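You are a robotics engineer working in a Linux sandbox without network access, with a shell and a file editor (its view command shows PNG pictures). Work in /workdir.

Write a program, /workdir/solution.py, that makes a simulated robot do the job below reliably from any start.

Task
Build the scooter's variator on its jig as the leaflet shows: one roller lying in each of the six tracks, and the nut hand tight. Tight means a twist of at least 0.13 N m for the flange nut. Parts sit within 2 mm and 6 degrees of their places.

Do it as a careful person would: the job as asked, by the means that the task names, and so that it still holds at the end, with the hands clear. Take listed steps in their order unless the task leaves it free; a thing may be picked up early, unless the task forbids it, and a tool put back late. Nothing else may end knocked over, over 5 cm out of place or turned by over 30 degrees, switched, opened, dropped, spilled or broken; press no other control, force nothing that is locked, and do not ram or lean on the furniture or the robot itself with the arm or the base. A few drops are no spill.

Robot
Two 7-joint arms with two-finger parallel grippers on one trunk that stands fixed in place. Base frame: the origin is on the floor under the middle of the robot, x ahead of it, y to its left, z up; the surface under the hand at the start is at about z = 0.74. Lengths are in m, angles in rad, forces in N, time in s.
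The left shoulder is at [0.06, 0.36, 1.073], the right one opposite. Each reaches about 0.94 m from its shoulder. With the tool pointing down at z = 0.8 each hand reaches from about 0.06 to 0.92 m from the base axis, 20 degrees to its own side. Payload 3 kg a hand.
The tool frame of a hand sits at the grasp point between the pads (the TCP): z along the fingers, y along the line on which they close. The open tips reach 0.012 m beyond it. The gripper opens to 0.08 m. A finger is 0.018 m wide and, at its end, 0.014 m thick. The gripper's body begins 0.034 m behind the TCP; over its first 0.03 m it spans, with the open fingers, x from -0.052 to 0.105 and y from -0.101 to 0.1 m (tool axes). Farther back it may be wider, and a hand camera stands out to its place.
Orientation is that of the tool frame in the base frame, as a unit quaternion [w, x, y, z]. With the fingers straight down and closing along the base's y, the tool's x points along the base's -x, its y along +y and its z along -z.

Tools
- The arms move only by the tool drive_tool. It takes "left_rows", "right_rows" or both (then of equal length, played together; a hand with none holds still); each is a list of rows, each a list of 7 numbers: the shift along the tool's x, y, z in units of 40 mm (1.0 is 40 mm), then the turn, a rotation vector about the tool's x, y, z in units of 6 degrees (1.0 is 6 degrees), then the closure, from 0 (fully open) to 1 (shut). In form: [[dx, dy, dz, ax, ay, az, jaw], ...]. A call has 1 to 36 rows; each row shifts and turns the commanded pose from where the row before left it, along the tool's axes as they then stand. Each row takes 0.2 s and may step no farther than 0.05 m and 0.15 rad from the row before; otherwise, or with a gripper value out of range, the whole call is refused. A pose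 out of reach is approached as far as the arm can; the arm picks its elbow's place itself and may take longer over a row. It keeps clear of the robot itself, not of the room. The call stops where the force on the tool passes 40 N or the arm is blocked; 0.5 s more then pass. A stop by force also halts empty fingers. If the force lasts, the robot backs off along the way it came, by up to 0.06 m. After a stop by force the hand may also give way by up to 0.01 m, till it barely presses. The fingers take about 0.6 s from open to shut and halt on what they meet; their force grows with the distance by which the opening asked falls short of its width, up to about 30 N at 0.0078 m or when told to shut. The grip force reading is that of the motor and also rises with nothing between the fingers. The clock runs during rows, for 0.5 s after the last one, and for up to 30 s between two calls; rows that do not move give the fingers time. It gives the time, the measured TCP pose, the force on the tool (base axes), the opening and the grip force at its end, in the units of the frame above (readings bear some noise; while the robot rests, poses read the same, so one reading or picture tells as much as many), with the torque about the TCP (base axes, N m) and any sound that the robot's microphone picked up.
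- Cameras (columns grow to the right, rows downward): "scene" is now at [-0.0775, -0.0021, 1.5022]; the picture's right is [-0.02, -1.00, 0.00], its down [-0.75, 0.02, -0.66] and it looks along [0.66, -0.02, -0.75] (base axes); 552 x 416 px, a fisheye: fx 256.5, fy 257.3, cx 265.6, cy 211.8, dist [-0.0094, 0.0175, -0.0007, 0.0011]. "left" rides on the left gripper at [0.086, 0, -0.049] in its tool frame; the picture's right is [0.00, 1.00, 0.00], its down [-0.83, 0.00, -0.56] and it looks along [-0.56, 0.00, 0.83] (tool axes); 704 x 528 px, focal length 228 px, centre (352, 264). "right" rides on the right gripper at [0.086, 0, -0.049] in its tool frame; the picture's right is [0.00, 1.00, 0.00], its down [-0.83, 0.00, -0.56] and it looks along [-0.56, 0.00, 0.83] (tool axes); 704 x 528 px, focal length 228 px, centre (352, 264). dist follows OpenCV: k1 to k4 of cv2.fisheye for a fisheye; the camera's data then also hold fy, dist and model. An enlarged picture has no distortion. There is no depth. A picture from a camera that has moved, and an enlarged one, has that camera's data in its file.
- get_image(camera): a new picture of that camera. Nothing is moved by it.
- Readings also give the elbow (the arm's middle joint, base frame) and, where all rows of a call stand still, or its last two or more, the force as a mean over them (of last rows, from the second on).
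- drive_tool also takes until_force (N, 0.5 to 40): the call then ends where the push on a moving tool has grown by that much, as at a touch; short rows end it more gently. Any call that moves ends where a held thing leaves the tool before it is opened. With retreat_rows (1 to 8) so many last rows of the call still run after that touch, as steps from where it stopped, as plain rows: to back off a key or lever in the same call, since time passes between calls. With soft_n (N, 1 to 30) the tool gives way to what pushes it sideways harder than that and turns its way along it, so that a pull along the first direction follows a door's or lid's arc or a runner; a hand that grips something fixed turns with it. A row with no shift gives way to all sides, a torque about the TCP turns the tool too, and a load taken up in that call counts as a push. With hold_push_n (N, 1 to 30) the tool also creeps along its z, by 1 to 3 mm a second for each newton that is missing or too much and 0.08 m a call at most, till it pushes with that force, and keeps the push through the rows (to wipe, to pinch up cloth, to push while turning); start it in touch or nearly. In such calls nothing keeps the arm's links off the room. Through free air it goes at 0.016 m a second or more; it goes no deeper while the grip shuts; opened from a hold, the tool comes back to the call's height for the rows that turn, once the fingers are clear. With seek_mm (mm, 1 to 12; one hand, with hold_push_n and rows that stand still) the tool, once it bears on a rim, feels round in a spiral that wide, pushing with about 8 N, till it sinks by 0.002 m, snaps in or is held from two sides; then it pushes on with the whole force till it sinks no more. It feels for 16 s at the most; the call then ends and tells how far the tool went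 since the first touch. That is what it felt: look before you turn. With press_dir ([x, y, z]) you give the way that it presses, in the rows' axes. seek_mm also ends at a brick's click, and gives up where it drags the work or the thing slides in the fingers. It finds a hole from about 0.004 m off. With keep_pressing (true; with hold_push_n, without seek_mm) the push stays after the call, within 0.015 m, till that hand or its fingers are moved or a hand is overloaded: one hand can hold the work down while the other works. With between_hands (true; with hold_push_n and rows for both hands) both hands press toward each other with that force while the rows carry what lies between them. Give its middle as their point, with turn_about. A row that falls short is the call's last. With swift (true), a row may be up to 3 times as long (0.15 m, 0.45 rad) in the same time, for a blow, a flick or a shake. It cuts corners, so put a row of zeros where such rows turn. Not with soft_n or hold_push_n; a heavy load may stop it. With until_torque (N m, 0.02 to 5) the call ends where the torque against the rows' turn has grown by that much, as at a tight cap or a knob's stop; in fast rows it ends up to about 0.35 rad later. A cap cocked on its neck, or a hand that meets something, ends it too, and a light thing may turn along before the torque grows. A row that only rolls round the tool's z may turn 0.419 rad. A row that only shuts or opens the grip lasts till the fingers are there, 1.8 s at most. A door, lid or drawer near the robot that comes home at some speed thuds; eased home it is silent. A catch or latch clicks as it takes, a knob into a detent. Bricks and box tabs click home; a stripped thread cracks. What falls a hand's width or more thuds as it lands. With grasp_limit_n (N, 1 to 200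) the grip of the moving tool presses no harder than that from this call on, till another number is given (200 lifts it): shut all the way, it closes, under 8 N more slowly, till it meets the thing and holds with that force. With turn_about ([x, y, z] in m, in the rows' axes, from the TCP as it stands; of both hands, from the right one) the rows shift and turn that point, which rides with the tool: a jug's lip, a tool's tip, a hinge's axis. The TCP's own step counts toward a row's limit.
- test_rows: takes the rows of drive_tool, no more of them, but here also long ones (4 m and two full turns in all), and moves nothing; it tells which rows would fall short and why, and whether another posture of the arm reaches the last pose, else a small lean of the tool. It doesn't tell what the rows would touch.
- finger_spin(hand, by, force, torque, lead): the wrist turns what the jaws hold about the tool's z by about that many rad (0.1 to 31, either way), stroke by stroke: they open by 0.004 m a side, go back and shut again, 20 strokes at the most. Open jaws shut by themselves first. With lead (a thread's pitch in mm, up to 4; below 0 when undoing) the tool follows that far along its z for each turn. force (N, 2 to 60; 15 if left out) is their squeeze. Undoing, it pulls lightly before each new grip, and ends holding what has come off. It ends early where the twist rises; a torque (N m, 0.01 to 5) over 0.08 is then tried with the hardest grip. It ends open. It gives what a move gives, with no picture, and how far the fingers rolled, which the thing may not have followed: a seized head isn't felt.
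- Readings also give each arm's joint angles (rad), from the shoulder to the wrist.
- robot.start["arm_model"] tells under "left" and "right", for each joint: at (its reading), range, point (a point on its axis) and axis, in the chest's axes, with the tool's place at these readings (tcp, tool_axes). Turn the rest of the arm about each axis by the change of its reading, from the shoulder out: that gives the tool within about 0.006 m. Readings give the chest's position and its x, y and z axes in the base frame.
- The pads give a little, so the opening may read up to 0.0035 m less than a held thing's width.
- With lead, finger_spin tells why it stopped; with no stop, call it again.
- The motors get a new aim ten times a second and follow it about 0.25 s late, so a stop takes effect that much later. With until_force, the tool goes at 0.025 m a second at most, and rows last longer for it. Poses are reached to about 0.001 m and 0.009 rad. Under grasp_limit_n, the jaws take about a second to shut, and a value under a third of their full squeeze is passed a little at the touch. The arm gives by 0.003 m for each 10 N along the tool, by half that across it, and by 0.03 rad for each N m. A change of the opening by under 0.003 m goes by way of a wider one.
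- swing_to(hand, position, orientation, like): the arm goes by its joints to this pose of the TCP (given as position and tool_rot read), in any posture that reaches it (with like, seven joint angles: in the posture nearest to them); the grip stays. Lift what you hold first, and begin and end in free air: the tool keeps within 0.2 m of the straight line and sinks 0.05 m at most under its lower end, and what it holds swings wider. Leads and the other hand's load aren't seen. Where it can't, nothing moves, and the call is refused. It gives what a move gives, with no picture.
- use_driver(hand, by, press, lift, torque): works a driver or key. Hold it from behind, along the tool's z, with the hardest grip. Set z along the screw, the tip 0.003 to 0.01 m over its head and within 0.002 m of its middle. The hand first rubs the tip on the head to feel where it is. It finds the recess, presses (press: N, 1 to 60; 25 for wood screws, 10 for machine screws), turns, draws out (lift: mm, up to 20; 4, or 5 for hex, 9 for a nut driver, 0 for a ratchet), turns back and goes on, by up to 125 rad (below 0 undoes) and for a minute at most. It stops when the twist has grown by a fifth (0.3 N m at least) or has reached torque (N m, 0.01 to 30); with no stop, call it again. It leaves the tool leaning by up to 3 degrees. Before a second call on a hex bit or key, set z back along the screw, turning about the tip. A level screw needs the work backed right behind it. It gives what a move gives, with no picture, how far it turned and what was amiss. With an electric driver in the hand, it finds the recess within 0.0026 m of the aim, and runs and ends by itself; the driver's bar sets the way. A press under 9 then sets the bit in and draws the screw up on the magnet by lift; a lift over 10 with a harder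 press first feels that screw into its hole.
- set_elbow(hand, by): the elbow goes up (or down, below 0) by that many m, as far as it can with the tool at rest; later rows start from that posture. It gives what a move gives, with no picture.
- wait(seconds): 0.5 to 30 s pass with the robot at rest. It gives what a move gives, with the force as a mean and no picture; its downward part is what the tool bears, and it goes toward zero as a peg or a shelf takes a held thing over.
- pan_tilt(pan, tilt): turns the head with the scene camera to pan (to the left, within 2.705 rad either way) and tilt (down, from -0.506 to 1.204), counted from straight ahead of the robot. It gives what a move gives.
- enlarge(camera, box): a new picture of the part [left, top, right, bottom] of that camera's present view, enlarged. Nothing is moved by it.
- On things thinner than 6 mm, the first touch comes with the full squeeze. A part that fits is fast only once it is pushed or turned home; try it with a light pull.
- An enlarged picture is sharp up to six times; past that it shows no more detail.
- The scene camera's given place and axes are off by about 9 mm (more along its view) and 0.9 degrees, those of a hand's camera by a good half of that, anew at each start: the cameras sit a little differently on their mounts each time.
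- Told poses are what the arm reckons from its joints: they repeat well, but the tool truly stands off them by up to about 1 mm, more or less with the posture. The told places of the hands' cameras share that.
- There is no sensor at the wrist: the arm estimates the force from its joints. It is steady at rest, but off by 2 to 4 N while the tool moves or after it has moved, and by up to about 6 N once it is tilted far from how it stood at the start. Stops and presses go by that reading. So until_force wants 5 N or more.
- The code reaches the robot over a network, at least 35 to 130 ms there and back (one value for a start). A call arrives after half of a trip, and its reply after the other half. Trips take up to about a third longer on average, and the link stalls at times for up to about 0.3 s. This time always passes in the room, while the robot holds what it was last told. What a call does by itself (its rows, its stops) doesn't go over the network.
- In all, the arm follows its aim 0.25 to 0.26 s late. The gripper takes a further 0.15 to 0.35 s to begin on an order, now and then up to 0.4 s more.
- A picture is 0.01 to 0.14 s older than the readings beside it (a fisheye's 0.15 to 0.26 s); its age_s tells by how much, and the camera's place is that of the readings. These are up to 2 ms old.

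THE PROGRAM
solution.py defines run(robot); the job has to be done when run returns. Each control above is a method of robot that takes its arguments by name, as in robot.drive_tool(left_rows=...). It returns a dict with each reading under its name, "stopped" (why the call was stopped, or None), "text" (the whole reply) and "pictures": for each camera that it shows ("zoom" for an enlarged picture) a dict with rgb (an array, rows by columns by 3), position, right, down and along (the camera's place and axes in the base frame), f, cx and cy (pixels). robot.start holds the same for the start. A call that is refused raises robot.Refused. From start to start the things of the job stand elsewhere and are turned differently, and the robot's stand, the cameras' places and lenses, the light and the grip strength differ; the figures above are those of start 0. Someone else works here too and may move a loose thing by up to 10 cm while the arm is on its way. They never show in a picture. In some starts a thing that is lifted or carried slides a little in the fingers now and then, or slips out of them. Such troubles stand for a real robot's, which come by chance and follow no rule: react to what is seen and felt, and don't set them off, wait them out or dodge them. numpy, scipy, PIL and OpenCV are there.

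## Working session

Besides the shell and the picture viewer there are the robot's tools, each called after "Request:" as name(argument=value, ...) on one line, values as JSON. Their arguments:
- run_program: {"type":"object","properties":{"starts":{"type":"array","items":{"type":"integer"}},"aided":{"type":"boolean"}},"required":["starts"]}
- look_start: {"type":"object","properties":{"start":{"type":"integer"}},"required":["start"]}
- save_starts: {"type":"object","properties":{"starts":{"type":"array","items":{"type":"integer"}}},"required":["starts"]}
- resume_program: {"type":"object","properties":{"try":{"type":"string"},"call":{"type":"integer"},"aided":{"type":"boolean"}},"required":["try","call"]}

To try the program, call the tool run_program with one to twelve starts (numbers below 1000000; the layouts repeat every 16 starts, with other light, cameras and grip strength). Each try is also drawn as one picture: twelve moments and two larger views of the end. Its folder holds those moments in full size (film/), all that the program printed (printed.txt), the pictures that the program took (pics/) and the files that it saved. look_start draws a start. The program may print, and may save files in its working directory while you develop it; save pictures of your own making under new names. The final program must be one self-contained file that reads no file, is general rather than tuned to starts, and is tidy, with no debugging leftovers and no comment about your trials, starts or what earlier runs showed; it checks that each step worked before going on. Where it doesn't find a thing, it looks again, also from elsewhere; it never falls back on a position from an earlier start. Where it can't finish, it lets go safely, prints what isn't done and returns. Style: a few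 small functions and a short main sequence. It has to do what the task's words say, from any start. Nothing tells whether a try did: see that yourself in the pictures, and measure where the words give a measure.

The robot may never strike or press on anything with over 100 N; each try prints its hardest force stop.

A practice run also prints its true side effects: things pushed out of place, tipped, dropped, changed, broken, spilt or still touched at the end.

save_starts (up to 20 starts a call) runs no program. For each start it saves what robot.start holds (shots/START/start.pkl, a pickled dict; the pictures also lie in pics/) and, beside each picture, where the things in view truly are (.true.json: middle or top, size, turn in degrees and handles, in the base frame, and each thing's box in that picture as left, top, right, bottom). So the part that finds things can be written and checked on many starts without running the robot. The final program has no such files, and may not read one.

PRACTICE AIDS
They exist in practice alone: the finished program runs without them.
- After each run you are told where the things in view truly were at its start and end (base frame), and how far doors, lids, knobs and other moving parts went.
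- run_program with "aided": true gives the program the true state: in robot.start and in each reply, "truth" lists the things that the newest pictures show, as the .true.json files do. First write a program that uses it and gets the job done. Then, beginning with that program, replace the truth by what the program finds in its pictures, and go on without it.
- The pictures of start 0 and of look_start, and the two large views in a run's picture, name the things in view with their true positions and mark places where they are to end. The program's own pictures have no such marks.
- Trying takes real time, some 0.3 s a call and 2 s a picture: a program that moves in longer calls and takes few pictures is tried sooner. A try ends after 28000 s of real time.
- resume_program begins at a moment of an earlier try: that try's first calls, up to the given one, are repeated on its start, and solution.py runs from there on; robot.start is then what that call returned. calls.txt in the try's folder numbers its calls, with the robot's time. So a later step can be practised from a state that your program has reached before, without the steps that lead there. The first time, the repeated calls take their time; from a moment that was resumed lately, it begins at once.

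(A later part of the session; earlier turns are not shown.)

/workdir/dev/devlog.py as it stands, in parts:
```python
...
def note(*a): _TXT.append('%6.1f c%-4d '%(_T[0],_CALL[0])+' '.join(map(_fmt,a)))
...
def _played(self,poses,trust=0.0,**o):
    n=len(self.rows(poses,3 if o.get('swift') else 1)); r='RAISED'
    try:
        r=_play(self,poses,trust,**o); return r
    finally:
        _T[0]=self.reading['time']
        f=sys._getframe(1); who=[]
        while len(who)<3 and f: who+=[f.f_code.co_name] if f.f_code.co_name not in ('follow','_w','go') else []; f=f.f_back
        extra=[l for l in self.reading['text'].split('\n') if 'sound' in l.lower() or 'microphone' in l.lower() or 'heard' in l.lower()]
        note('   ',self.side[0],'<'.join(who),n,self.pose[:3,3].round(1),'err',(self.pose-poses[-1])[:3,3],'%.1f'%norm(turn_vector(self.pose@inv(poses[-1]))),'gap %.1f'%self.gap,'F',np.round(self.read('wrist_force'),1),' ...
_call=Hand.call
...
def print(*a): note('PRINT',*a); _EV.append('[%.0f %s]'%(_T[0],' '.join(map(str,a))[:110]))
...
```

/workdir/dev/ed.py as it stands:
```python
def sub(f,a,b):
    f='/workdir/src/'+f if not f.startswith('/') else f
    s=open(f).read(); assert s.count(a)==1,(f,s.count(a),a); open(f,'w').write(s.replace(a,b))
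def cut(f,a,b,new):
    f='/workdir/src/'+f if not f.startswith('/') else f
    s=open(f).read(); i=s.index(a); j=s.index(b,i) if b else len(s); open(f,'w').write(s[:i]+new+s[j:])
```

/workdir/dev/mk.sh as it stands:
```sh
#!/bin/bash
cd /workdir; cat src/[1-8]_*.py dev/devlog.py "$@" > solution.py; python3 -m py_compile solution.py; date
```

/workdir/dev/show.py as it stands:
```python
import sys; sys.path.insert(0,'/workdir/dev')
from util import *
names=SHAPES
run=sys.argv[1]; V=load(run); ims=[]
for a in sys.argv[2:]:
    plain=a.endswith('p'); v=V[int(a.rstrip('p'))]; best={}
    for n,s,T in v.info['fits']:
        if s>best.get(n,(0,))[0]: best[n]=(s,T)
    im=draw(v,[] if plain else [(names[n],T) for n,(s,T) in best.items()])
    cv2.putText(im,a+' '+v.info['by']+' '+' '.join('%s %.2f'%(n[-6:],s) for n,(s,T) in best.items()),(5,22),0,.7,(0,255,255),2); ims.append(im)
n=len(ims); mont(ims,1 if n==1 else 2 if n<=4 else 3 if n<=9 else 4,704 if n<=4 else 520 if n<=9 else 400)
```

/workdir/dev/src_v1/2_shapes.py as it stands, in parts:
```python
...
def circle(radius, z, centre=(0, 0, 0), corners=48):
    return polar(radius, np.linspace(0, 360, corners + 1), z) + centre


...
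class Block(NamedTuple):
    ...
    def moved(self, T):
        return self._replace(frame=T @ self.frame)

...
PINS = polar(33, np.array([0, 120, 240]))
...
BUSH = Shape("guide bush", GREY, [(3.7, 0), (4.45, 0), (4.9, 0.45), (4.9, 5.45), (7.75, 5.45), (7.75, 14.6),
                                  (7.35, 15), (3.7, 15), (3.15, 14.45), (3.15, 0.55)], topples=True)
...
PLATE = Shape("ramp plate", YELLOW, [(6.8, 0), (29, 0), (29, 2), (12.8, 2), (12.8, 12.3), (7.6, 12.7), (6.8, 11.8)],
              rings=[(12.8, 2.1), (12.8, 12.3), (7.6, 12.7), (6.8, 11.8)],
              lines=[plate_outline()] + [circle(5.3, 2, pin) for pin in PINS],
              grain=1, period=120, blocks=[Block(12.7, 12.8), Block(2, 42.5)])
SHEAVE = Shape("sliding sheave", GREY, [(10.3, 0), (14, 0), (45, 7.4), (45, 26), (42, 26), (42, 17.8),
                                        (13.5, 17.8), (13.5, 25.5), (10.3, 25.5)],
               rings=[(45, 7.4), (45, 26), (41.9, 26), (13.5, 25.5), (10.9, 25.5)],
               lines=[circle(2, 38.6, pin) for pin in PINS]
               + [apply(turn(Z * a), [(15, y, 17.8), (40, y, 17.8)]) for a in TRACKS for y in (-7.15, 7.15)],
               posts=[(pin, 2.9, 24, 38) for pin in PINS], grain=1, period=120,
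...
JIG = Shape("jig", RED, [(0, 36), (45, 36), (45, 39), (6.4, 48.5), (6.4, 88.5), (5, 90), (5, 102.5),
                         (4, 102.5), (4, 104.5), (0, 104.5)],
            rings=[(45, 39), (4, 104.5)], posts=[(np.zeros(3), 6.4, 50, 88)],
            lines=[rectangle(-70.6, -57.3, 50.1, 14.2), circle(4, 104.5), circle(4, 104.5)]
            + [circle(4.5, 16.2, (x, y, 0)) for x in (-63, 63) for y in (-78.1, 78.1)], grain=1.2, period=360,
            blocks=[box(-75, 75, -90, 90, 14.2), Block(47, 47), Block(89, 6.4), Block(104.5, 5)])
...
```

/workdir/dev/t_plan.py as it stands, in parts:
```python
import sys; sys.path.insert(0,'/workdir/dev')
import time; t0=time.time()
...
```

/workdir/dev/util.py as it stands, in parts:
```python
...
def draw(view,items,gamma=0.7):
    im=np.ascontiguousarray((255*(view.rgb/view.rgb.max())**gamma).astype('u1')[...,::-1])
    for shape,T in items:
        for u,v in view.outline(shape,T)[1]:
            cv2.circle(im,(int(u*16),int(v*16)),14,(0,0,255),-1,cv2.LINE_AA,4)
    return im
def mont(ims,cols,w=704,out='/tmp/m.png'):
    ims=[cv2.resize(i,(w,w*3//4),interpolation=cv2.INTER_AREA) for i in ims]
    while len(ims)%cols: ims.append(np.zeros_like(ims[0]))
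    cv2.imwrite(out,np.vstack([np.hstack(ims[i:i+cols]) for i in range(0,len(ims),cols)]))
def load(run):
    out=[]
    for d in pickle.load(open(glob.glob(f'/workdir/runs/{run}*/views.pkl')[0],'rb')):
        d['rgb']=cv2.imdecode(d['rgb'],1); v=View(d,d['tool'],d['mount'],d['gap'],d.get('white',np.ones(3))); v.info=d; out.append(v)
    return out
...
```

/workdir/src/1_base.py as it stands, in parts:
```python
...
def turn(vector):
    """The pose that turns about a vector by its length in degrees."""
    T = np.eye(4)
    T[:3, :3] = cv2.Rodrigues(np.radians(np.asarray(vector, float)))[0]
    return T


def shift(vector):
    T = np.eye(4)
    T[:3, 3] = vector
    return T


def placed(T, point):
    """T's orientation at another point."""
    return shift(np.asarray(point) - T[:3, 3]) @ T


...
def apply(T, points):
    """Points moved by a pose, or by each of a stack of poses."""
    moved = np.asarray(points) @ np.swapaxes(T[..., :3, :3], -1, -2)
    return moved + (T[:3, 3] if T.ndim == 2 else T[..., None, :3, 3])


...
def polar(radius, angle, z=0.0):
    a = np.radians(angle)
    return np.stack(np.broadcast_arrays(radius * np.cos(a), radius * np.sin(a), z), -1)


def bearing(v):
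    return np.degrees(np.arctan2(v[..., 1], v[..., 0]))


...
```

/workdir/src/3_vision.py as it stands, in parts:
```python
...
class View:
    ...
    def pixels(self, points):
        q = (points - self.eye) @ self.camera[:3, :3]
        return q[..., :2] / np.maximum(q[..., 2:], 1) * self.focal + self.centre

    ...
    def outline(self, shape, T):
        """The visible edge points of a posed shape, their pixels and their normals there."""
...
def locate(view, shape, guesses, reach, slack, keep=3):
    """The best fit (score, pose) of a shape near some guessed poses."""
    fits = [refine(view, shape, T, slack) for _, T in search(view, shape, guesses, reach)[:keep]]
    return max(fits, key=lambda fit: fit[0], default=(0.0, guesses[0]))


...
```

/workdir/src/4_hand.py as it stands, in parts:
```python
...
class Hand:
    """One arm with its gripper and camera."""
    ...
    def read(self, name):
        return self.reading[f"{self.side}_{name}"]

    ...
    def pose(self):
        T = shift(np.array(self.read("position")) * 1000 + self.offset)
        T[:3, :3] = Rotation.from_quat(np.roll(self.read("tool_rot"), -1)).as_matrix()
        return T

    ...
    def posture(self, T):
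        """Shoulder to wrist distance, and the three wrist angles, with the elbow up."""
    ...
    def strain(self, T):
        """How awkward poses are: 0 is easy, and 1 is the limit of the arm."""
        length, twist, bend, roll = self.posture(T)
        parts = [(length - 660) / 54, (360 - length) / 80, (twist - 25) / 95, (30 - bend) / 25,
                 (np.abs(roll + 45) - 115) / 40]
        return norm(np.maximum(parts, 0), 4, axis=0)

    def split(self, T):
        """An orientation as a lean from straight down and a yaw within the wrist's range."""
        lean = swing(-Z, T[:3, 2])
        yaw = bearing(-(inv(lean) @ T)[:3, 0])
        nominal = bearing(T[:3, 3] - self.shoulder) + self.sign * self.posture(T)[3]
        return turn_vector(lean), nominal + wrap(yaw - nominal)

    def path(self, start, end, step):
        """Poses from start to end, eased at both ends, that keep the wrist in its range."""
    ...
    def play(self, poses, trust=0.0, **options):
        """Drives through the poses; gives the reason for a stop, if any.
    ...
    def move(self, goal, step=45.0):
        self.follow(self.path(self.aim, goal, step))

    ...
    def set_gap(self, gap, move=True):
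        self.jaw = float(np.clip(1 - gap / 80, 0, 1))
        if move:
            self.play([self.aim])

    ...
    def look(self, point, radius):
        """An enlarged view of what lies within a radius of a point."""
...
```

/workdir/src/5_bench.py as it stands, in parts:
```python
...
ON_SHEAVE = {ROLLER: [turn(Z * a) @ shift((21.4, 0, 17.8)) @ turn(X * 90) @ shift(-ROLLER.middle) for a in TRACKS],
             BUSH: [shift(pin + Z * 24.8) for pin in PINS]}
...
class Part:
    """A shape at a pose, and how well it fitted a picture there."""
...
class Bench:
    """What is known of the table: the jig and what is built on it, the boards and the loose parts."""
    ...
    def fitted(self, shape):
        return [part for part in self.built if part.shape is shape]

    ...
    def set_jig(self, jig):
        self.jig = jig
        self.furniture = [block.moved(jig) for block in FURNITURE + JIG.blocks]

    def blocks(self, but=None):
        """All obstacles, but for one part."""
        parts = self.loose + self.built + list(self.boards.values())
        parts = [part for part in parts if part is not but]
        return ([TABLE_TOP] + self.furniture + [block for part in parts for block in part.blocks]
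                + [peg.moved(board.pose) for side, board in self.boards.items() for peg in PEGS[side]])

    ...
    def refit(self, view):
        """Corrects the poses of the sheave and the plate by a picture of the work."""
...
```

```bash
cd /workdir && cat > dev/mkexp.py <<'EOF'
import sys,re; sys.path.insert(0,'/workdir/dev')
from util import *
out={}
for run in sys.argv[2:]:
    V=load(run); L=open(glob.glob(f'/workdir/runs/{run}/log.txt')[0]).read()
    J=[np.array(m[0].split()+[m[1]],float) for m in re.findall(r'mount .* jig \[(.*?)\] ax.*yaw (\S+)',L)]
    d={}
    for side in ('right','left'):
        v=[v for v in V if v.info['side']==side][-1]; d[side]=(v.info['mount'].tolist(),np.array(v.white,float).tolist())
    d['J']=[j.tolist() for j in J]; out[run]=d
open('/tmp/cal.py','w').write('CAL=%r\n'%out+'''
def restore(robot,run):
    c=CAL[run]; B=Bench([Hand(robot,'right'),Hand(robot,'left')]); J=np.array([*c['J'][0][:2],740]); B.set_jig(shift(J)@turn(Z*c['J'][0][3]))
    for h,j in zip(B.hands,c['J']):
        h.mount,h.white=map(np.array,c[h.side]); h.offset=J-j[:3]; h.aim=h.pose; h.jaw=1.0 if h.read('gripper_force')>5 else 1-h.gap/80
    return B
''')
import os; os.system('bash /workdir/dev/mk.sh /tmp/cal.py '+sys.argv[1])
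EOF
python3 - <<'EOF'
import sys; sys.path.insert(0,'/workdir/dev')
from ed import *
sub('/workdir/dev/devlog.py',"'st %.2f'%self.strain(self.pose),","'st %.2f'%self.strain(self.pose),'q',*np.degrees(self.read('joint angles')).round().astype(int)[[2,4,5,6]],'m%.0f'%self.posture(self.pose)[3],")
EOF
cat > dev/x1.py <<'EOF'
def body(robot):
    B=restore(robot,'018_start32'); h=B.hands[0]
    S=shift((715.16,-9.38,789.3))@turn(Z*65.5); B.built=[Part(SHEAVE,S),Part(PLATE,shift((715.29,-9.21,816.39))@turn(Z*66.2))]
    B.built+=[Part(BUSH,S@ON_SHEAVE[BUSH][k]) for k in (1,2)]
    T0=h.aim; rad,tan=polar(1,65.5),polar(1,155.5); rng=np.random.default_rng(1)
    def gauge():
        v=h.look(apply(B.jig,Z*72),52); B.refit(v); S,P=B.fitted(SHEAVE)[0].pose,B.fitted(PLATE)[0].pose
        pin,hole=apply(S,PINS[0]),apply(P,PINS[0]); e=pin-hole
        return pin,hole,'e(%.1f %.1f)'%(e@rad,e@tan)
    def height(pin):
        v=h.look(pin*(1,1,0)+Z*823,18)
        s,T=locate(v,BUSH,[shift(pin*(1,1,0)+Z*z)@turn(Z*35) for z in (814,816,818.5)],1,(.3,.3,2,1,1,1))
        return T[2,3]
    pin,hole,e=gauge(); out=[e]
    for k in range(20):
        off=rng.uniform(-1.3,1.3,2)*(k>0)
        tool=placed(T0,(*(hole+rad*off[0]+tan*off[1]+(T0[:2,3]-(728.7,21.0)).tolist().__add__([0]))[:2],840.4))
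        h.move(tool); got=h.pose[:3,3]-hole
        h.set_gap(22); h.play([h.aim]); pin,hole,e=gauge(); z=height(pin)
        out.append('%d off(%.1f %.1f) got(%.1f %.1f) %s z %.1f%s'%(k,*off,got@rad,got@tan,e,z,' PROUD'*int(z>817)))
        note('TRIAL',out[-1])
        h.move(placed(T0,(*pin[:2],(818.3 if z>817 else 814.2)+19.3))); h.set_gap(0); h.move(placed(h.aim,(*h.aim[:2,3],840.4)),4)
    _EV.append('\n'.join(out))
EOF
python3 dev/mkexp.py dev/x1.py 018_start32
```

```text
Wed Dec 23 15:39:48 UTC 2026
```

Request:
resume_program(try="018_start32", call=301)

```text
start 32: the program ran to its end; ended at 716 s after 161 calls; force stops 0; side effects: va bush0 is still touched; picture: runs/019_start32/film.png
truly, at the start (base frame, m): dark shim middle [0.554, 0.353, 0.763], turned -86.0 degrees; steel sleeve middle [0.658, 0.434, 0.754], turned 30.0 degrees; sliding sheave middle [0.656, 0.33, 0.771], turned -86.0 degrees; ramp plate middle [0.661, 0.195, 0.77], turned -86.0 degrees; bright washer middle [0.563, 0.224, 0.763], turned -86.0 degrees; roller weight middle [0.511, -0.388, 0.748], turned 154.0 degrees; roller weight middle [0.524, -0.195, 0.748], turned -29.0 degrees; roller weight middle [0.606, -0.306, 0.76], turned 102.0 degrees; roller weight middle [0.739, -0.196, 0.76], turned 149.0 degrees; roller weight middle [0.52, -0.35, 0.748], turned 170.0 degrees; roller weight middle [0.706, -0.304, 0.76], turned 156.0 degrees; guide bush middle [0.564, -0.299, 0.759], turned 157.0 degrees; guide bush middle [0.671, -0.122, 0.747], turned -77.0 degrees; guide bush middle [0.551, -0.096, 0.747], turned 28.0 degrees; flange nut middle [0.614, 0.061, 0.747], turned -14.0 degrees; sheave board middle [0.621, 0.257, 0.753], turned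 -86.0 degrees
truly, at the end (base frame, m): dark shim middle [0.715, -0.01, 0.788], turned 152.0 degrees; steel sleeve middle [0.715, -0.01, 0.803], turned 2.0 degrees; sliding sheave middle [0.716, -0.01, 0.808], turned -123.0 degrees; ramp plate middle [0.712, -0.008, 0.823], turned -122.0 degrees; bright washer middle [0.563, 0.224, 0.763], turned -86.0 degrees; roller weight middle [0.706, 0.01, 0.807], turned -64.0 degrees; roller weight middle [0.694, -0.009, 0.807], turned -3.0 degrees; roller weight middle [0.737, -0.011, 0.807], turned -4.0 degrees; roller weight middle [0.704, -0.028, 0.807], turned 56.0 degrees; guide bush middle [0.745, 0.005, 0.828], turned -172.0 degrees; guide bush middle [0.714, -0.042, 0.822], turned -100.0 degrees; guide bush middle [0.688, 0.008, 0.822], turned 37.0 degrees; flange nut middle [0.614, 0.061, 0.747], turned -14.0 degrees; variator jig middle [0.715, -0.01, 0.792], turned -90.0 degrees; variator leaflet middle [0.993, 0.005, 0.873], turned -87.0 degrees; sheave board middle [0.621, 0.258, 0.753], turned -86.0 degrees
sim 716 real 389 cpu 8 e(-0.3 -2.2)
0 off(0.0 0.0) got(0.0 -0.1) e(-0.6 -5.5) z 815.6
1 off(-0.9 1.2) got(-0.6 1.2) e(-1.9 -11.1) z 815.9
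2 off(-0.5 -0.2) got(-0.8 -0.1) e(-2.3 -9.8) z 813.6
3 off(0.9 -0.2) got(0.7 -0.4) e(-3.0 -9.3) z 813.7
4 off(0.1 -1.2) got(0.1 -1.6) e(-2.6 -6.4) z 818.4 PROUD
5 off(0.7 0.1) got(0.0 -0.2) e(-3.9 -8.7) z 813.6
6 off(-0.4 0.7) got(-0.4 0.1) e(-4.6 -8.9) z 816.5
7 off(-0.5 -0.1) got(-0.4 0.0) e(-4.9 -8.4) z 814.1
8 off(-1.0 -0.3) got(-1.0 -0.9) e(-1.7 -2.7) z 818.9 PROUD
9 off(-0.8 -0.6) got(-0.2 -1.3) e(0.8 1.1) z 814.1
10 off(0.7 -0.6) got(0.6 -0.6) e(0.3 -0.1) z 817.3 PROUD
11 off(-0.0 1.2) got(-0.1 0.6) e(1.8 4.9) z 814.5
12 off(1.2 0.6) got(0.8 0.4) e(0.7 0.4) z 818.5 PROUD
13 off(0.1 -0.6) got(0.3 -1.2) e(-1.3 -3.9) z 819.0 PROUD
14 off(-0.9 1.2) got(-0.7 0.7) e(-4.1 -6.2) z 816.1
15 off(0.0 -1.0) got(-0.2 -1.0) e(0.4 0.3) z 818.3 PROUD
16 off(0.3 0.7) got(0.8 0.4) e(-2.2 -4.1) z 813.3
17 off(0.3 1.1) got(-0.0 0.7) e(-1.8 -2.4) z 815.7
18 off(-1.2 0.1) got(-1.5 -0.7) e(-3.0 -3.9) z 818.5 PROUD
19 off(-0.1 -1.1) got(-0.5 -1.4) e(-0.5 -1.1) z 813.9
```

```bash
cd /workdir && python3 dev/show.py 019_start32 0 1 2p 4p 6p 8p 10p 12p 14p 18p 22p 26p
```

```text
(no output)
```

View /tmp/m.png

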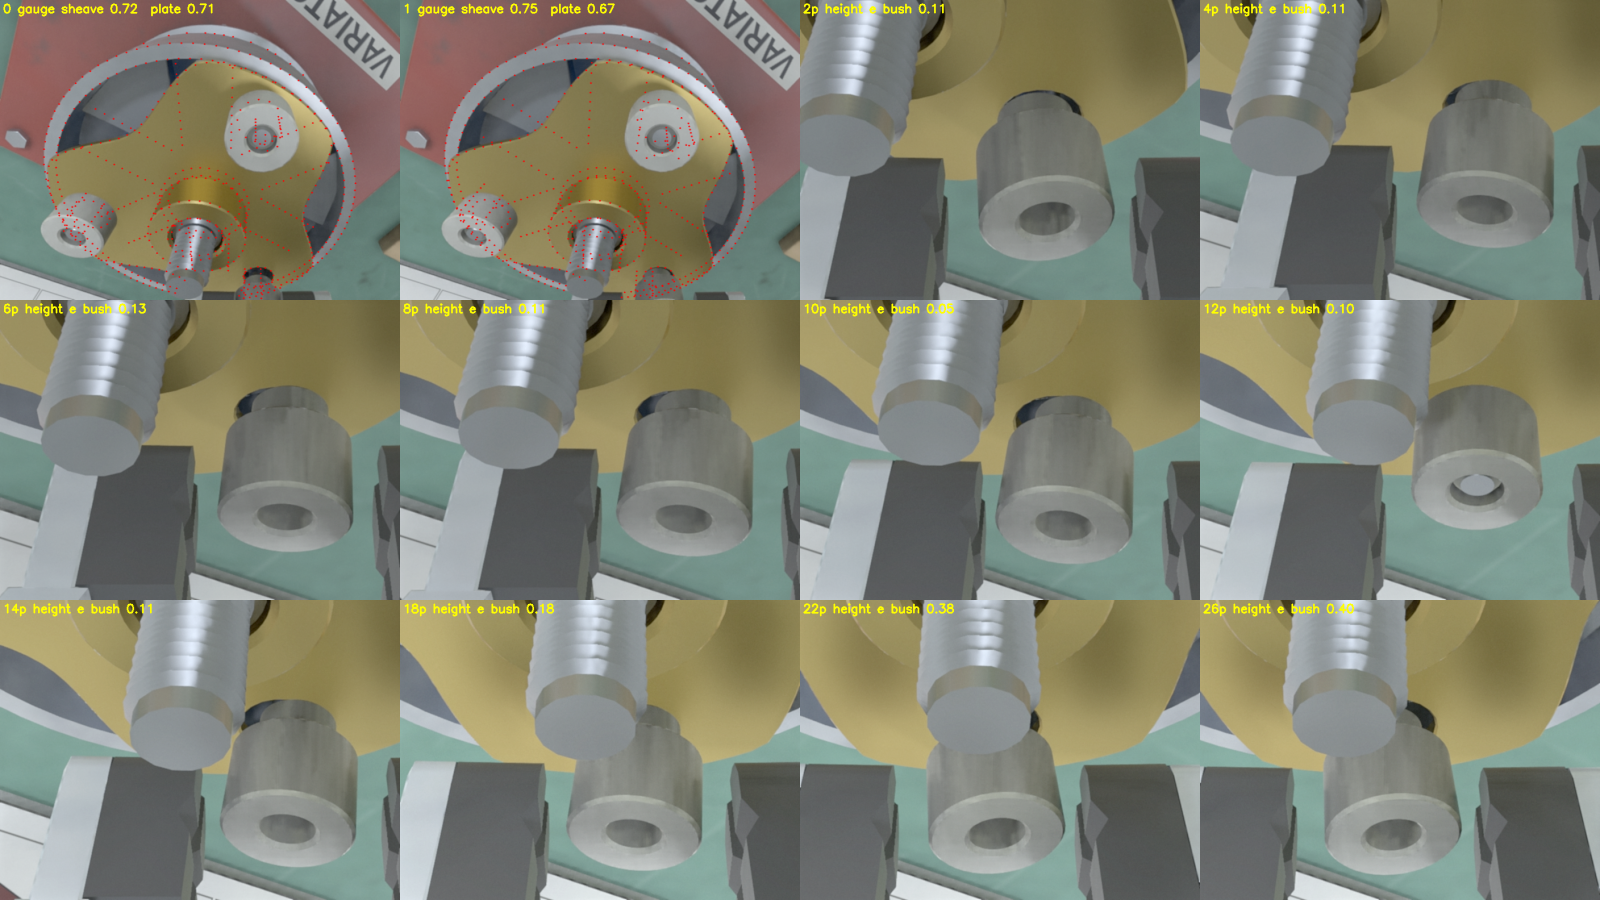

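```bash
cd /workdir && cat > /tmp/z.py <<'EOF'
import sys,re; sys.path.insert(0,'/workdir/dev')
from util import *
V=load('018_start32'); W=load('019_start32'); ims=[]
P0=shift((715.29,-9.21,816.39))@turn(Z*66.2); rad,tan=polar(1,65.5),polar(1,155.5)
for name,v in [(str(i),V[i]) for i in (90,91,92,96,97,101)]+[('x%d'%i,W[i]) for i in (2,4,6)]:
    if name[0]=='x': s,T=locate(v,BUSH,[shift((729,21,818.4))],4,(1,1,.3,2,2,1))
    else: n,s,T=v.info['fits'][0]
    v.screens=Part(BUSH,T).blocks+[b.moved(shift((714.73,-9.54,740))) for b in JIG.blocks[2:]]
    s2,P=locate(v,PLATE,[P0@turn(Z*a) for a in (-4,-2,0,2)],1,(.7,.7,.3,.5,.5,3))
    e=T[:3,3]-apply(P,PINS[0]+2*Z); print(name,'%.2f %.2f'%(s,s2),'bush-hole rad %.2f tan %.2f z %.2f'%(e@rad,e@tan,e[2]),'plate',P[:3,3],bearing(P[:3,0]).round(1),P[:3,2])
    im=draw(v,[(PLATE,P)]); v.screens=[]
    for u,w in v.outline(BUSH,T)[1]: cv2.circle(im,(int(u),int(w)),1,(0,255,0),-1)
    u,w=v.pixels(apply(P,PINS[0]+4*Z)); ims.append(cv2.getRectSubPix(im,(280,210),(float(u),float(w))))
mont(ims,3,520)
EOF
python3 /tmp/z.py
```

```text
90 0.68 0.83 bush-hole rad 0.07 tan -0.25 z 12.80 plate [715.28  -9.24 816.38] 66.2 [-0.  0.  1.]
91 0.71 0.69 bush-hole rad 0.84 tan 0.30 z 0.65 plate [714.61  -9.86 816.44] 65.3 [-0.  0.  1.]
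92 0.70 0.75 bush-hole rad 0.65 tan 0.08 z 1.32 plate [715.61  -9.67 816.38] 66.7 [0. 0. 1.]
96 0.73 0.76 bush-hole rad 0.87 tan 0.27 z 1.48 plate [715.42  -9.83 816.32] 67.1 [0. 0. 1.]
97 0.70 0.73 bush-hole rad -0.72 tan 0.66 z 1.56 plate [715.04  -9.48 816.33] 65.5 [0. 0. 1.]
101 0.73 0.73 bush-hole rad 1.10 tan 0.84 z 0.90 plate [714.43  -9.95 816.41] 66.3 [0. 0. 1.]
x2 0.74 0.73 bush-hole rad -0.58 tan -0.53 z 0.10 plate [715.55  -9.13 816.43] 66.5 [-0. -0.  1.]
x4 0.75 0.60 bush-hole rad -0.85 tan 2.84 z 0.28 plate [715.32  -9.95 816.23] 65.9 [0. 0. 1.]
x6 0.79 0.58 bush-hole rad -0.57 tan 1.04 z 0.22 plate [714.6   -9.9  816.46] 65.8 [ 0. -0.  1.]
```

View /tmp/m.png

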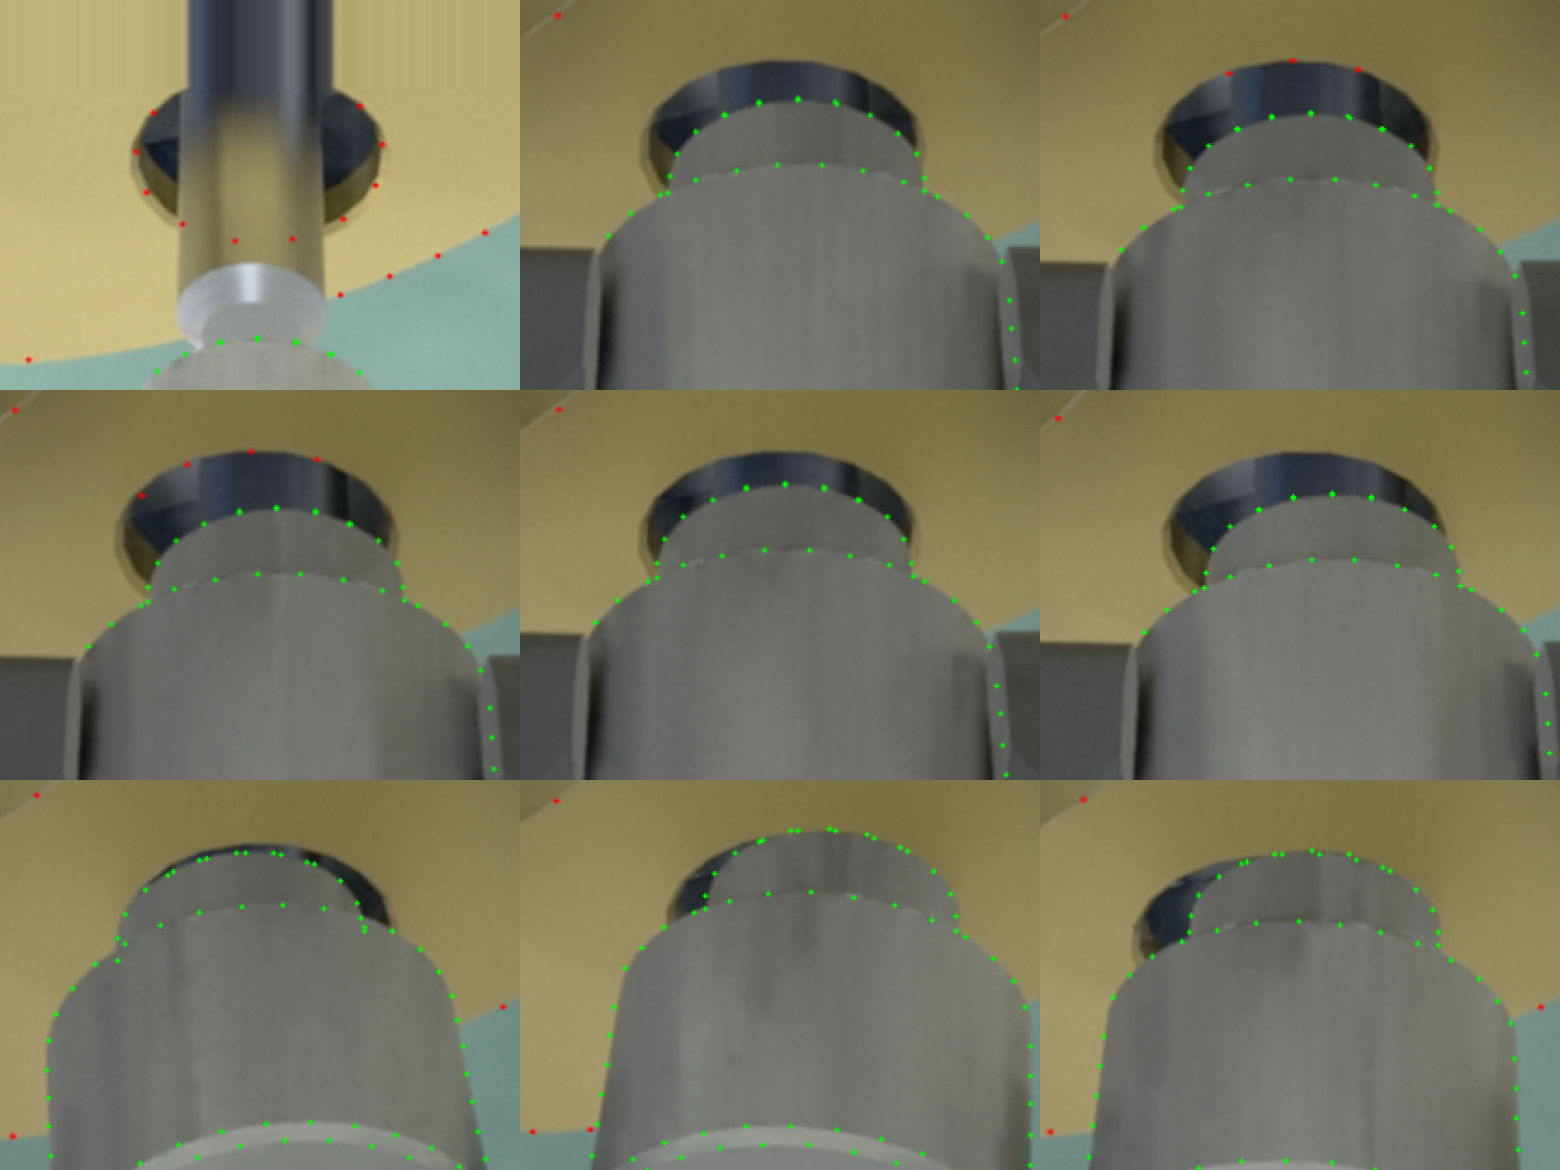

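```bash
cd /workdir; wc -l src/*.py; cat src/1_base.py src/2_shapes.py
```

```text
   98 src/1_base.py
  172 src/2_shapes.py
  198 src/3_vision.py
  192 src/4_hand.py
  227 src/5_bench.py
  183 src/6_plan.py
  394 src/7_job.py
   48 src/8_main.py
 1512 total
"""Builds the scooter's variator on its jig, in the order of the leaflet.

Lengths are in mm and angles in degrees, except where the robot is spoken to.
A pose is a 4 x 4 matrix. A part's frame has its origin in the middle of the
face that is down when it is built in, and its z along its axis.
"""
import contextlib
import functools
import itertools
from typing import NamedTuple

import cv2
import numpy as np
from scipy.optimize import least_squares
from scipy.spatial.transform import Rotation

X, Y, Z = np.eye(3)
inv, norm = np.linalg.inv, np.linalg.norm
TABLE = 740.0


class Mishap(Exception):
    """A step went wrong, and may be tried again."""


# ------------------------------------------------------------------ geometry

def turn(vector):
    """The pose that turns about a vector by its length in degrees."""
    T = np.eye(4)
    T[:3, :3] = cv2.Rodrigues(np.radians(np.asarray(vector, float)))[0]
    return T


def shift(vector):
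    T = np.eye(4)
    T[:3, 3] = vector
    return T


def placed(T, point):
    """T's orientation at another point."""
    return shift(np.asarray(point) - T[:3, 3]) @ T


def raised(T, height):
    return shift(Z * height) @ T


def spun(T, period, step):
    """A pose turned about its own axis in steps, through a period."""
    return [T @ turn(Z * angle) for angle in np.arange(0, max(period, 1), step)]


def apply(T, points):
    """Points moved by a pose, or by each of a stack of poses."""
    moved = np.asarray(points) @ np.swapaxes(T[..., :3, :3], -1, -2)
    return moved + (T[:3, 3] if T.ndim == 2 else T[..., None, :3, 3])


def lattice(xs, ys, zs):
    return np.array(list(itertools.product(xs, ys, zs)), float)


def unit(v):
    return v / np.maximum(norm(v, axis=-1, keepdims=True), 1e-12)


def dot(a, b):
    return (a * b).sum(axis=-1)


def polar(radius, angle, z=0.0):
    a = np.radians(angle)
    return np.stack(np.broadcast_arrays(radius * np.cos(a), radius * np.sin(a), z), -1)


def bearing(v):
    return np.degrees(np.arctan2(v[..., 1], v[..., 0]))


def wrap(angle, period=360.0):
    return (angle + period / 2) % period - period / 2


def angle_between(a, b):
    return np.degrees(np.arctan2(norm(np.cross(a, b), axis=-1), dot(a, b)))


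def swing(a, b):
    """The shortest turn that takes direction a to direction b."""
    return turn(unit(np.cross(a, b)) * angle_between(a, b))


def turn_vector(T):
    return np.degrees(Rotation.from_matrix(T[:3, :3]).as_rotvec())


# --------------------------------------------------------------- part shapes

def circle(radius, z, centre=(0, 0, 0), corners=48):
    return polar(radius, np.linspace(0, 360, corners + 1), z) + centre


def rectangle(x0, x1, y, z):
    return np.array([(x0, -y, z), (x1, -y, z), (x1, y, z), (x0, y, z), (x0, -y, z)])


def strokes(lines, spacing):
    """Evenly spaced points on polylines, and the lines' directions there."""
    points, directions = [np.zeros((0, 3))], [np.zeros((0, 3))]
    for line in lines:
        steps = np.diff(np.asarray(line, float), axis=0)
        ends = np.cumsum(norm(steps, axis=1))
        count = max(1, round(ends[-1] / spacing))
        at = (np.arange(count) + 0.5) * ends[-1] / count
        k = np.searchsorted(ends, at)
        points.append(np.asarray(line)[k + 1] - unit(steps[k]) * (ends[k] - at)[:, None])
        directions.append(unit(steps[k]))
    return np.vstack(points), np.vstack(directions)


class Block(NamedTuple):
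    """An obstacle: an upright cylinder, tube or box on the floor of a frame."""
    top: float
    radius: float = 0.0
    bore: float = -np.inf
    half: tuple = (0.0, 0.0)
    frame: np.ndarray = np.eye(4)

    def moved(self, T):
        return self._replace(frame=T @ self.frame)

    @property
    def summit(self):
        x, y, z, foot = self.frame[2]
        return foot + max(z, 0) * self.top + np.hypot(x, y) * (self.radius + norm(self.half))

    def distance(self, points):
        q = apply(inv(self.frame), points)
        x, y = np.abs(q[..., 0]) - self.half[0], np.abs(q[..., 1]) - self.half[1]
        out = np.hypot(np.maximum(x, 0), np.maximum(y, 0)) + np.minimum(np.maximum(x, y), 0)
        return np.maximum(np.maximum(out - self.radius, self.bore - out), np.maximum(q[..., 2] - self.top, -q[..., 2]))


def box(x0, x1, y0, y1, top):
    return Block(top, half=((x1 - x0) / 2, (y1 - y0) / 2), frame=shift(((x0 + x1) / 2, (y0 + y1) / 2, 0)))


class Shape:
    """A turned body, given by its section (radius, height), and further edges on it.

    rings: the section's corners that show as edges (all if left out);
    posts: upright cylinders (centre, radius, foot, top);
    grain: the size of the features that a search needs;
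    period: its symmetry about the axis (0 if round); reversible: alike from both ends;
    topples: it may also be found on its side or its head;
    blocks: the room it takes, beginning with the piece that is gripped.
    """

    def __init__(self, name, tint, section, rings=None, lines=(), posts=(), grain=0.6, period=0,
                 reversible=False, topples=False, blocks=None):
        self.name, self.tint, self.grain, self.period = name, np.array(tint), grain, period
        self.radius, self.height = np.max(section, axis=0)
        self.section, self.middle = np.array(section), Z * self.height / 2
        self.corners = np.vstack([circle(self.radius, z, corners=8) for z in (0, self.height)])
        self.blocks = blocks or [Block(self.height, self.radius)]
        rings = section if rings is None else rings
        lines = [circle(r, z) for r, z in rings if r > 0] + list(lines)
        self.points, self.directions = strokes(lines, 2.5 * grain)
        self.posts = list(posts) + [(np.zeros(3), r, z0, z1) for (r, z0), (r1, z1) in zip(rings, rings[1:])
                                    if r == r1 and z1 > z0 + 3]
        solid = np.zeros((round(self.height * 10) + 3, round(self.radius * 10) + 3), np.uint8)
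        cv2.fillPoly(solid, [np.round(np.array(section) * 10).astype(np.int32) + (0, 1)], 1)
        self.solid = cv2.erode(solid, np.ones((3, 3))) > 0
        flip = shift(Z * self.height) @ turn(X * 180)
        lying = shift(Z * self.radius) @ turn(Y * 90) @ shift(-self.middle)
        self.likenesses = np.array([T for end in [np.eye(4), flip][:1 + reversible]
                                    for T in spun(end, 360, period or 15)])
        step = 15 if period < 120 else 600 / self.radius / (period / 60)
        self.rests = [spun(np.eye(4), period, step)]
        if topples:
            self.rests.append([turn(Z * a) @ T for a in range(0, 180 if reversible else 360, 15)
                               for T in spun(lying, period, 20)])
        if topples and not reversible:
            self.rests.append(spun(flip, period, step))

    def resting(self, spot, tilt, yaw):
        """The pose, tilted from upright, in which it stands just over a spot."""
        T = turn(Z * yaw) @ turn(Y * tilt) @ shift(-self.middle)
        lowest = (self.section @ (-abs(T[2, 0]), T[2, 2])).min() + T[2, 3]
        return shift(spot + Z * (0.5 - lowest)) @ T

    def contains(self, points):
        rows, columns = self.solid.shape
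        r = np.minimum(np.hypot(points[..., 0], points[..., 1]) * 10 + 0.5, columns - 1)
        z = np.clip(points[..., 2] * 10 + 1.5, 0, rows - 1)
        return self.solid[z.astype(int), r.astype(int)]

    def edges(self, eye):
        """The edge points, and their directions, that show from a point in its frame."""
        points, directions = [self.points], [self.directions]
        for centre, radius, foot, top in self.posts:
            away = np.hypot(*(eye - centre)[:2])
            if away > 1.5 * radius:
                sides = bearing(eye - centre) + np.degrees(np.arccos(radius / away)) * np.array([-1, 1])
                heights = np.arange(foot + self.grain, top, 2 * self.grain)
                points.append(centre + polar(radius, sides[:, None], heights).reshape(-1, 3))
                directions.append(np.tile(Z, (len(points[-1]), 1)))
        points, directions = np.vstack(points), np.vstack(directions)
        sight = points[:, None] + unit(eye - points)[:, None] * SIGHT_STEPS
        shows = ~self.contains(sight).any(axis=1)
        return points[shows], directions[shows]


def ring_section(inner, outer, height, bevel_in, bevel_out):
    return [(inner + bevel_in, 0), (outer - bevel_out, 0), (outer, bevel_out),
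            (outer, height - bevel_out), (outer - bevel_out, height), (inner + bevel_in, height),
            (inner, height - bevel_in), (inner, bevel_in)]


def plate_outline():
    angles = np.arange(0, 361, 4)
    radii = np.interp(np.abs(wrap(angles, 120)), [0, 22, 28, 36, 44, 52, 60],
                      [42.5, 42.5, 41, 36.7, 33, 30.5, 29.6])
    return polar(radii, angles, 2)


SIGHT_STEPS = np.geomspace(0.3, 40, 14)[:, None]
PINS = polar(33, np.array([0, 120, 240]))
TRACKS = np.arange(30, 360, 60)

# Tints: how much redder than blue, how much greener than both, and the leeway in each.
GREY, BLUE, YELLOW = (-0.1, -0.02, 0.22, 0.09), (-0.87, -0.02, 0.35, 0.15), (0.69, 0.21, 0.2, 0.1)
WOOD, RED = (0.36, 0.04, 0.15, 0.1), (0.7, -0.31, 0.45, 0.22)

SHIM = Shape("dark shim", GREY, ring_section(7, 13.5, 2, 0.35, 0.4), reversible=True)
WASHER = Shape("bright washer", GREY, ring_section(5.4, 11, 2.5, 0.4, 0.4), reversible=True)
SLEEVE = Shape("steel sleeve", GREY, ring_section(6.7, 10, 28, 0.8, 0.42), reversible=True, topples=True)
ROLLER = Shape("roller", BLUE, ring_section(2.9, 8, 13, 0, 0.75)[:-2], lines=[circle(5.7, 0), circle(5.7, 13)],
               reversible=True, topples=True)
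BUSH = Shape("guide bush", GREY, [(3.7, 0), (4.45, 0), (4.9, 0.45), (4.9, 5.45), (7.75, 5.45), (7.75, 14.6),
                                  (7.35, 15), (3.7, 15), (3.15, 14.45), (3.15, 0.55)], topples=True)
NUT = Shape("flange nut", GREY, [(5.3, 0), (11.5, 0), (11.5, 1.6), (9.5, 1.6), (9.5, 14), (5.3, 14)],
            rings=[(5.25, 0), (11.5, 0.33), (11.5, 1.57), (5.27, 14)],
            lines=[circle(10.97, 14, corners=6)] + [polar(10.97, a, np.array([2, 14])) for a in range(0, 360, 60)],
            period=60, topples=True, blocks=[Block(14, 11), Block(1.6, 11.5)])
PLATE = Shape("ramp plate", YELLOW, [(6.8, 0), (29, 0), (29, 2), (12.8, 2), (12.8, 12.3), (7.6, 12.7), (6.8, 11.8)],
              rings=[(12.8, 2.1), (12.8, 12.3), (7.6, 12.7), (6.8, 11.8)],
              lines=[plate_outline()] + [circle(5.3, 2, pin) for pin in PINS],
              grain=1, period=120, blocks=[Block(12.7, 12.8), Block(2, 42.5)])
SHEAVE = Shape("sliding sheave", GREY, [(10.3, 0), (14, 0), (45, 7.4), (45, 26), (42, 26), (42, 17.8),
                                        (13.5, 17.8), (13.5, 25.5), (10.3, 25.5)],
               rings=[(45, 7.4), (45, 26), (41.9, 26), (13.5, 25.5), (10.9, 25.5)],
               lines=[circle(2, 38.6, pin) for pin in PINS]
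               + [apply(turn(Z * a), [(15, y, 17.8), (40, y, 17.8)]) for a in TRACKS for y in (-7.15, 7.15)],
               posts=[(pin, 2.9, 24, 38) for pin in PINS], grain=1, period=120,
               blocks=[Block(25.5, 13.5), Block(17.8, 45), Block(26, 45, 42)]
               + [Block(38.6, 2.9, frame=shift(pin)) for pin in PINS])
PIN = Shape("pin", GREY, [(0, 29), (2.9, 29), (2.9, 37.7), (2, 38.6), (0, 38.6)])
JIG = Shape("jig", RED, [(0, 36), (45, 36), (45, 39), (6.4, 48.5), (6.4, 88.5), (5, 90), (5, 102.5),
                         (4, 102.5), (4, 104.5), (0, 104.5)],
            rings=[(45, 39), (4, 104.5)], posts=[(np.zeros(3), 6.4, 50, 88)],
            lines=[rectangle(-70.6, -57.3, 50.1, 14.2), circle(4, 104.5), circle(4, 104.5)]
            + [circle(4.5, 16.2, (x, y, 0)) for x in (-63, 63) for y in (-78.1, 78.1)], grain=1.2, period=360,
            blocks=[box(-75, 75, -90, 90, 14.2), Block(47, 47), Block(89, 6.4), Block(104.5, 5)])
BOARD = Shape("board", WOOD, [(0, 0), (100, 0), (100, 12), (0, 12)], rings=[], lines=[rectangle(-100, 100, 140, 12)],
              grain=2.5, period=180, blocks=[box(-100, 100, -140, 140, 12)])
```

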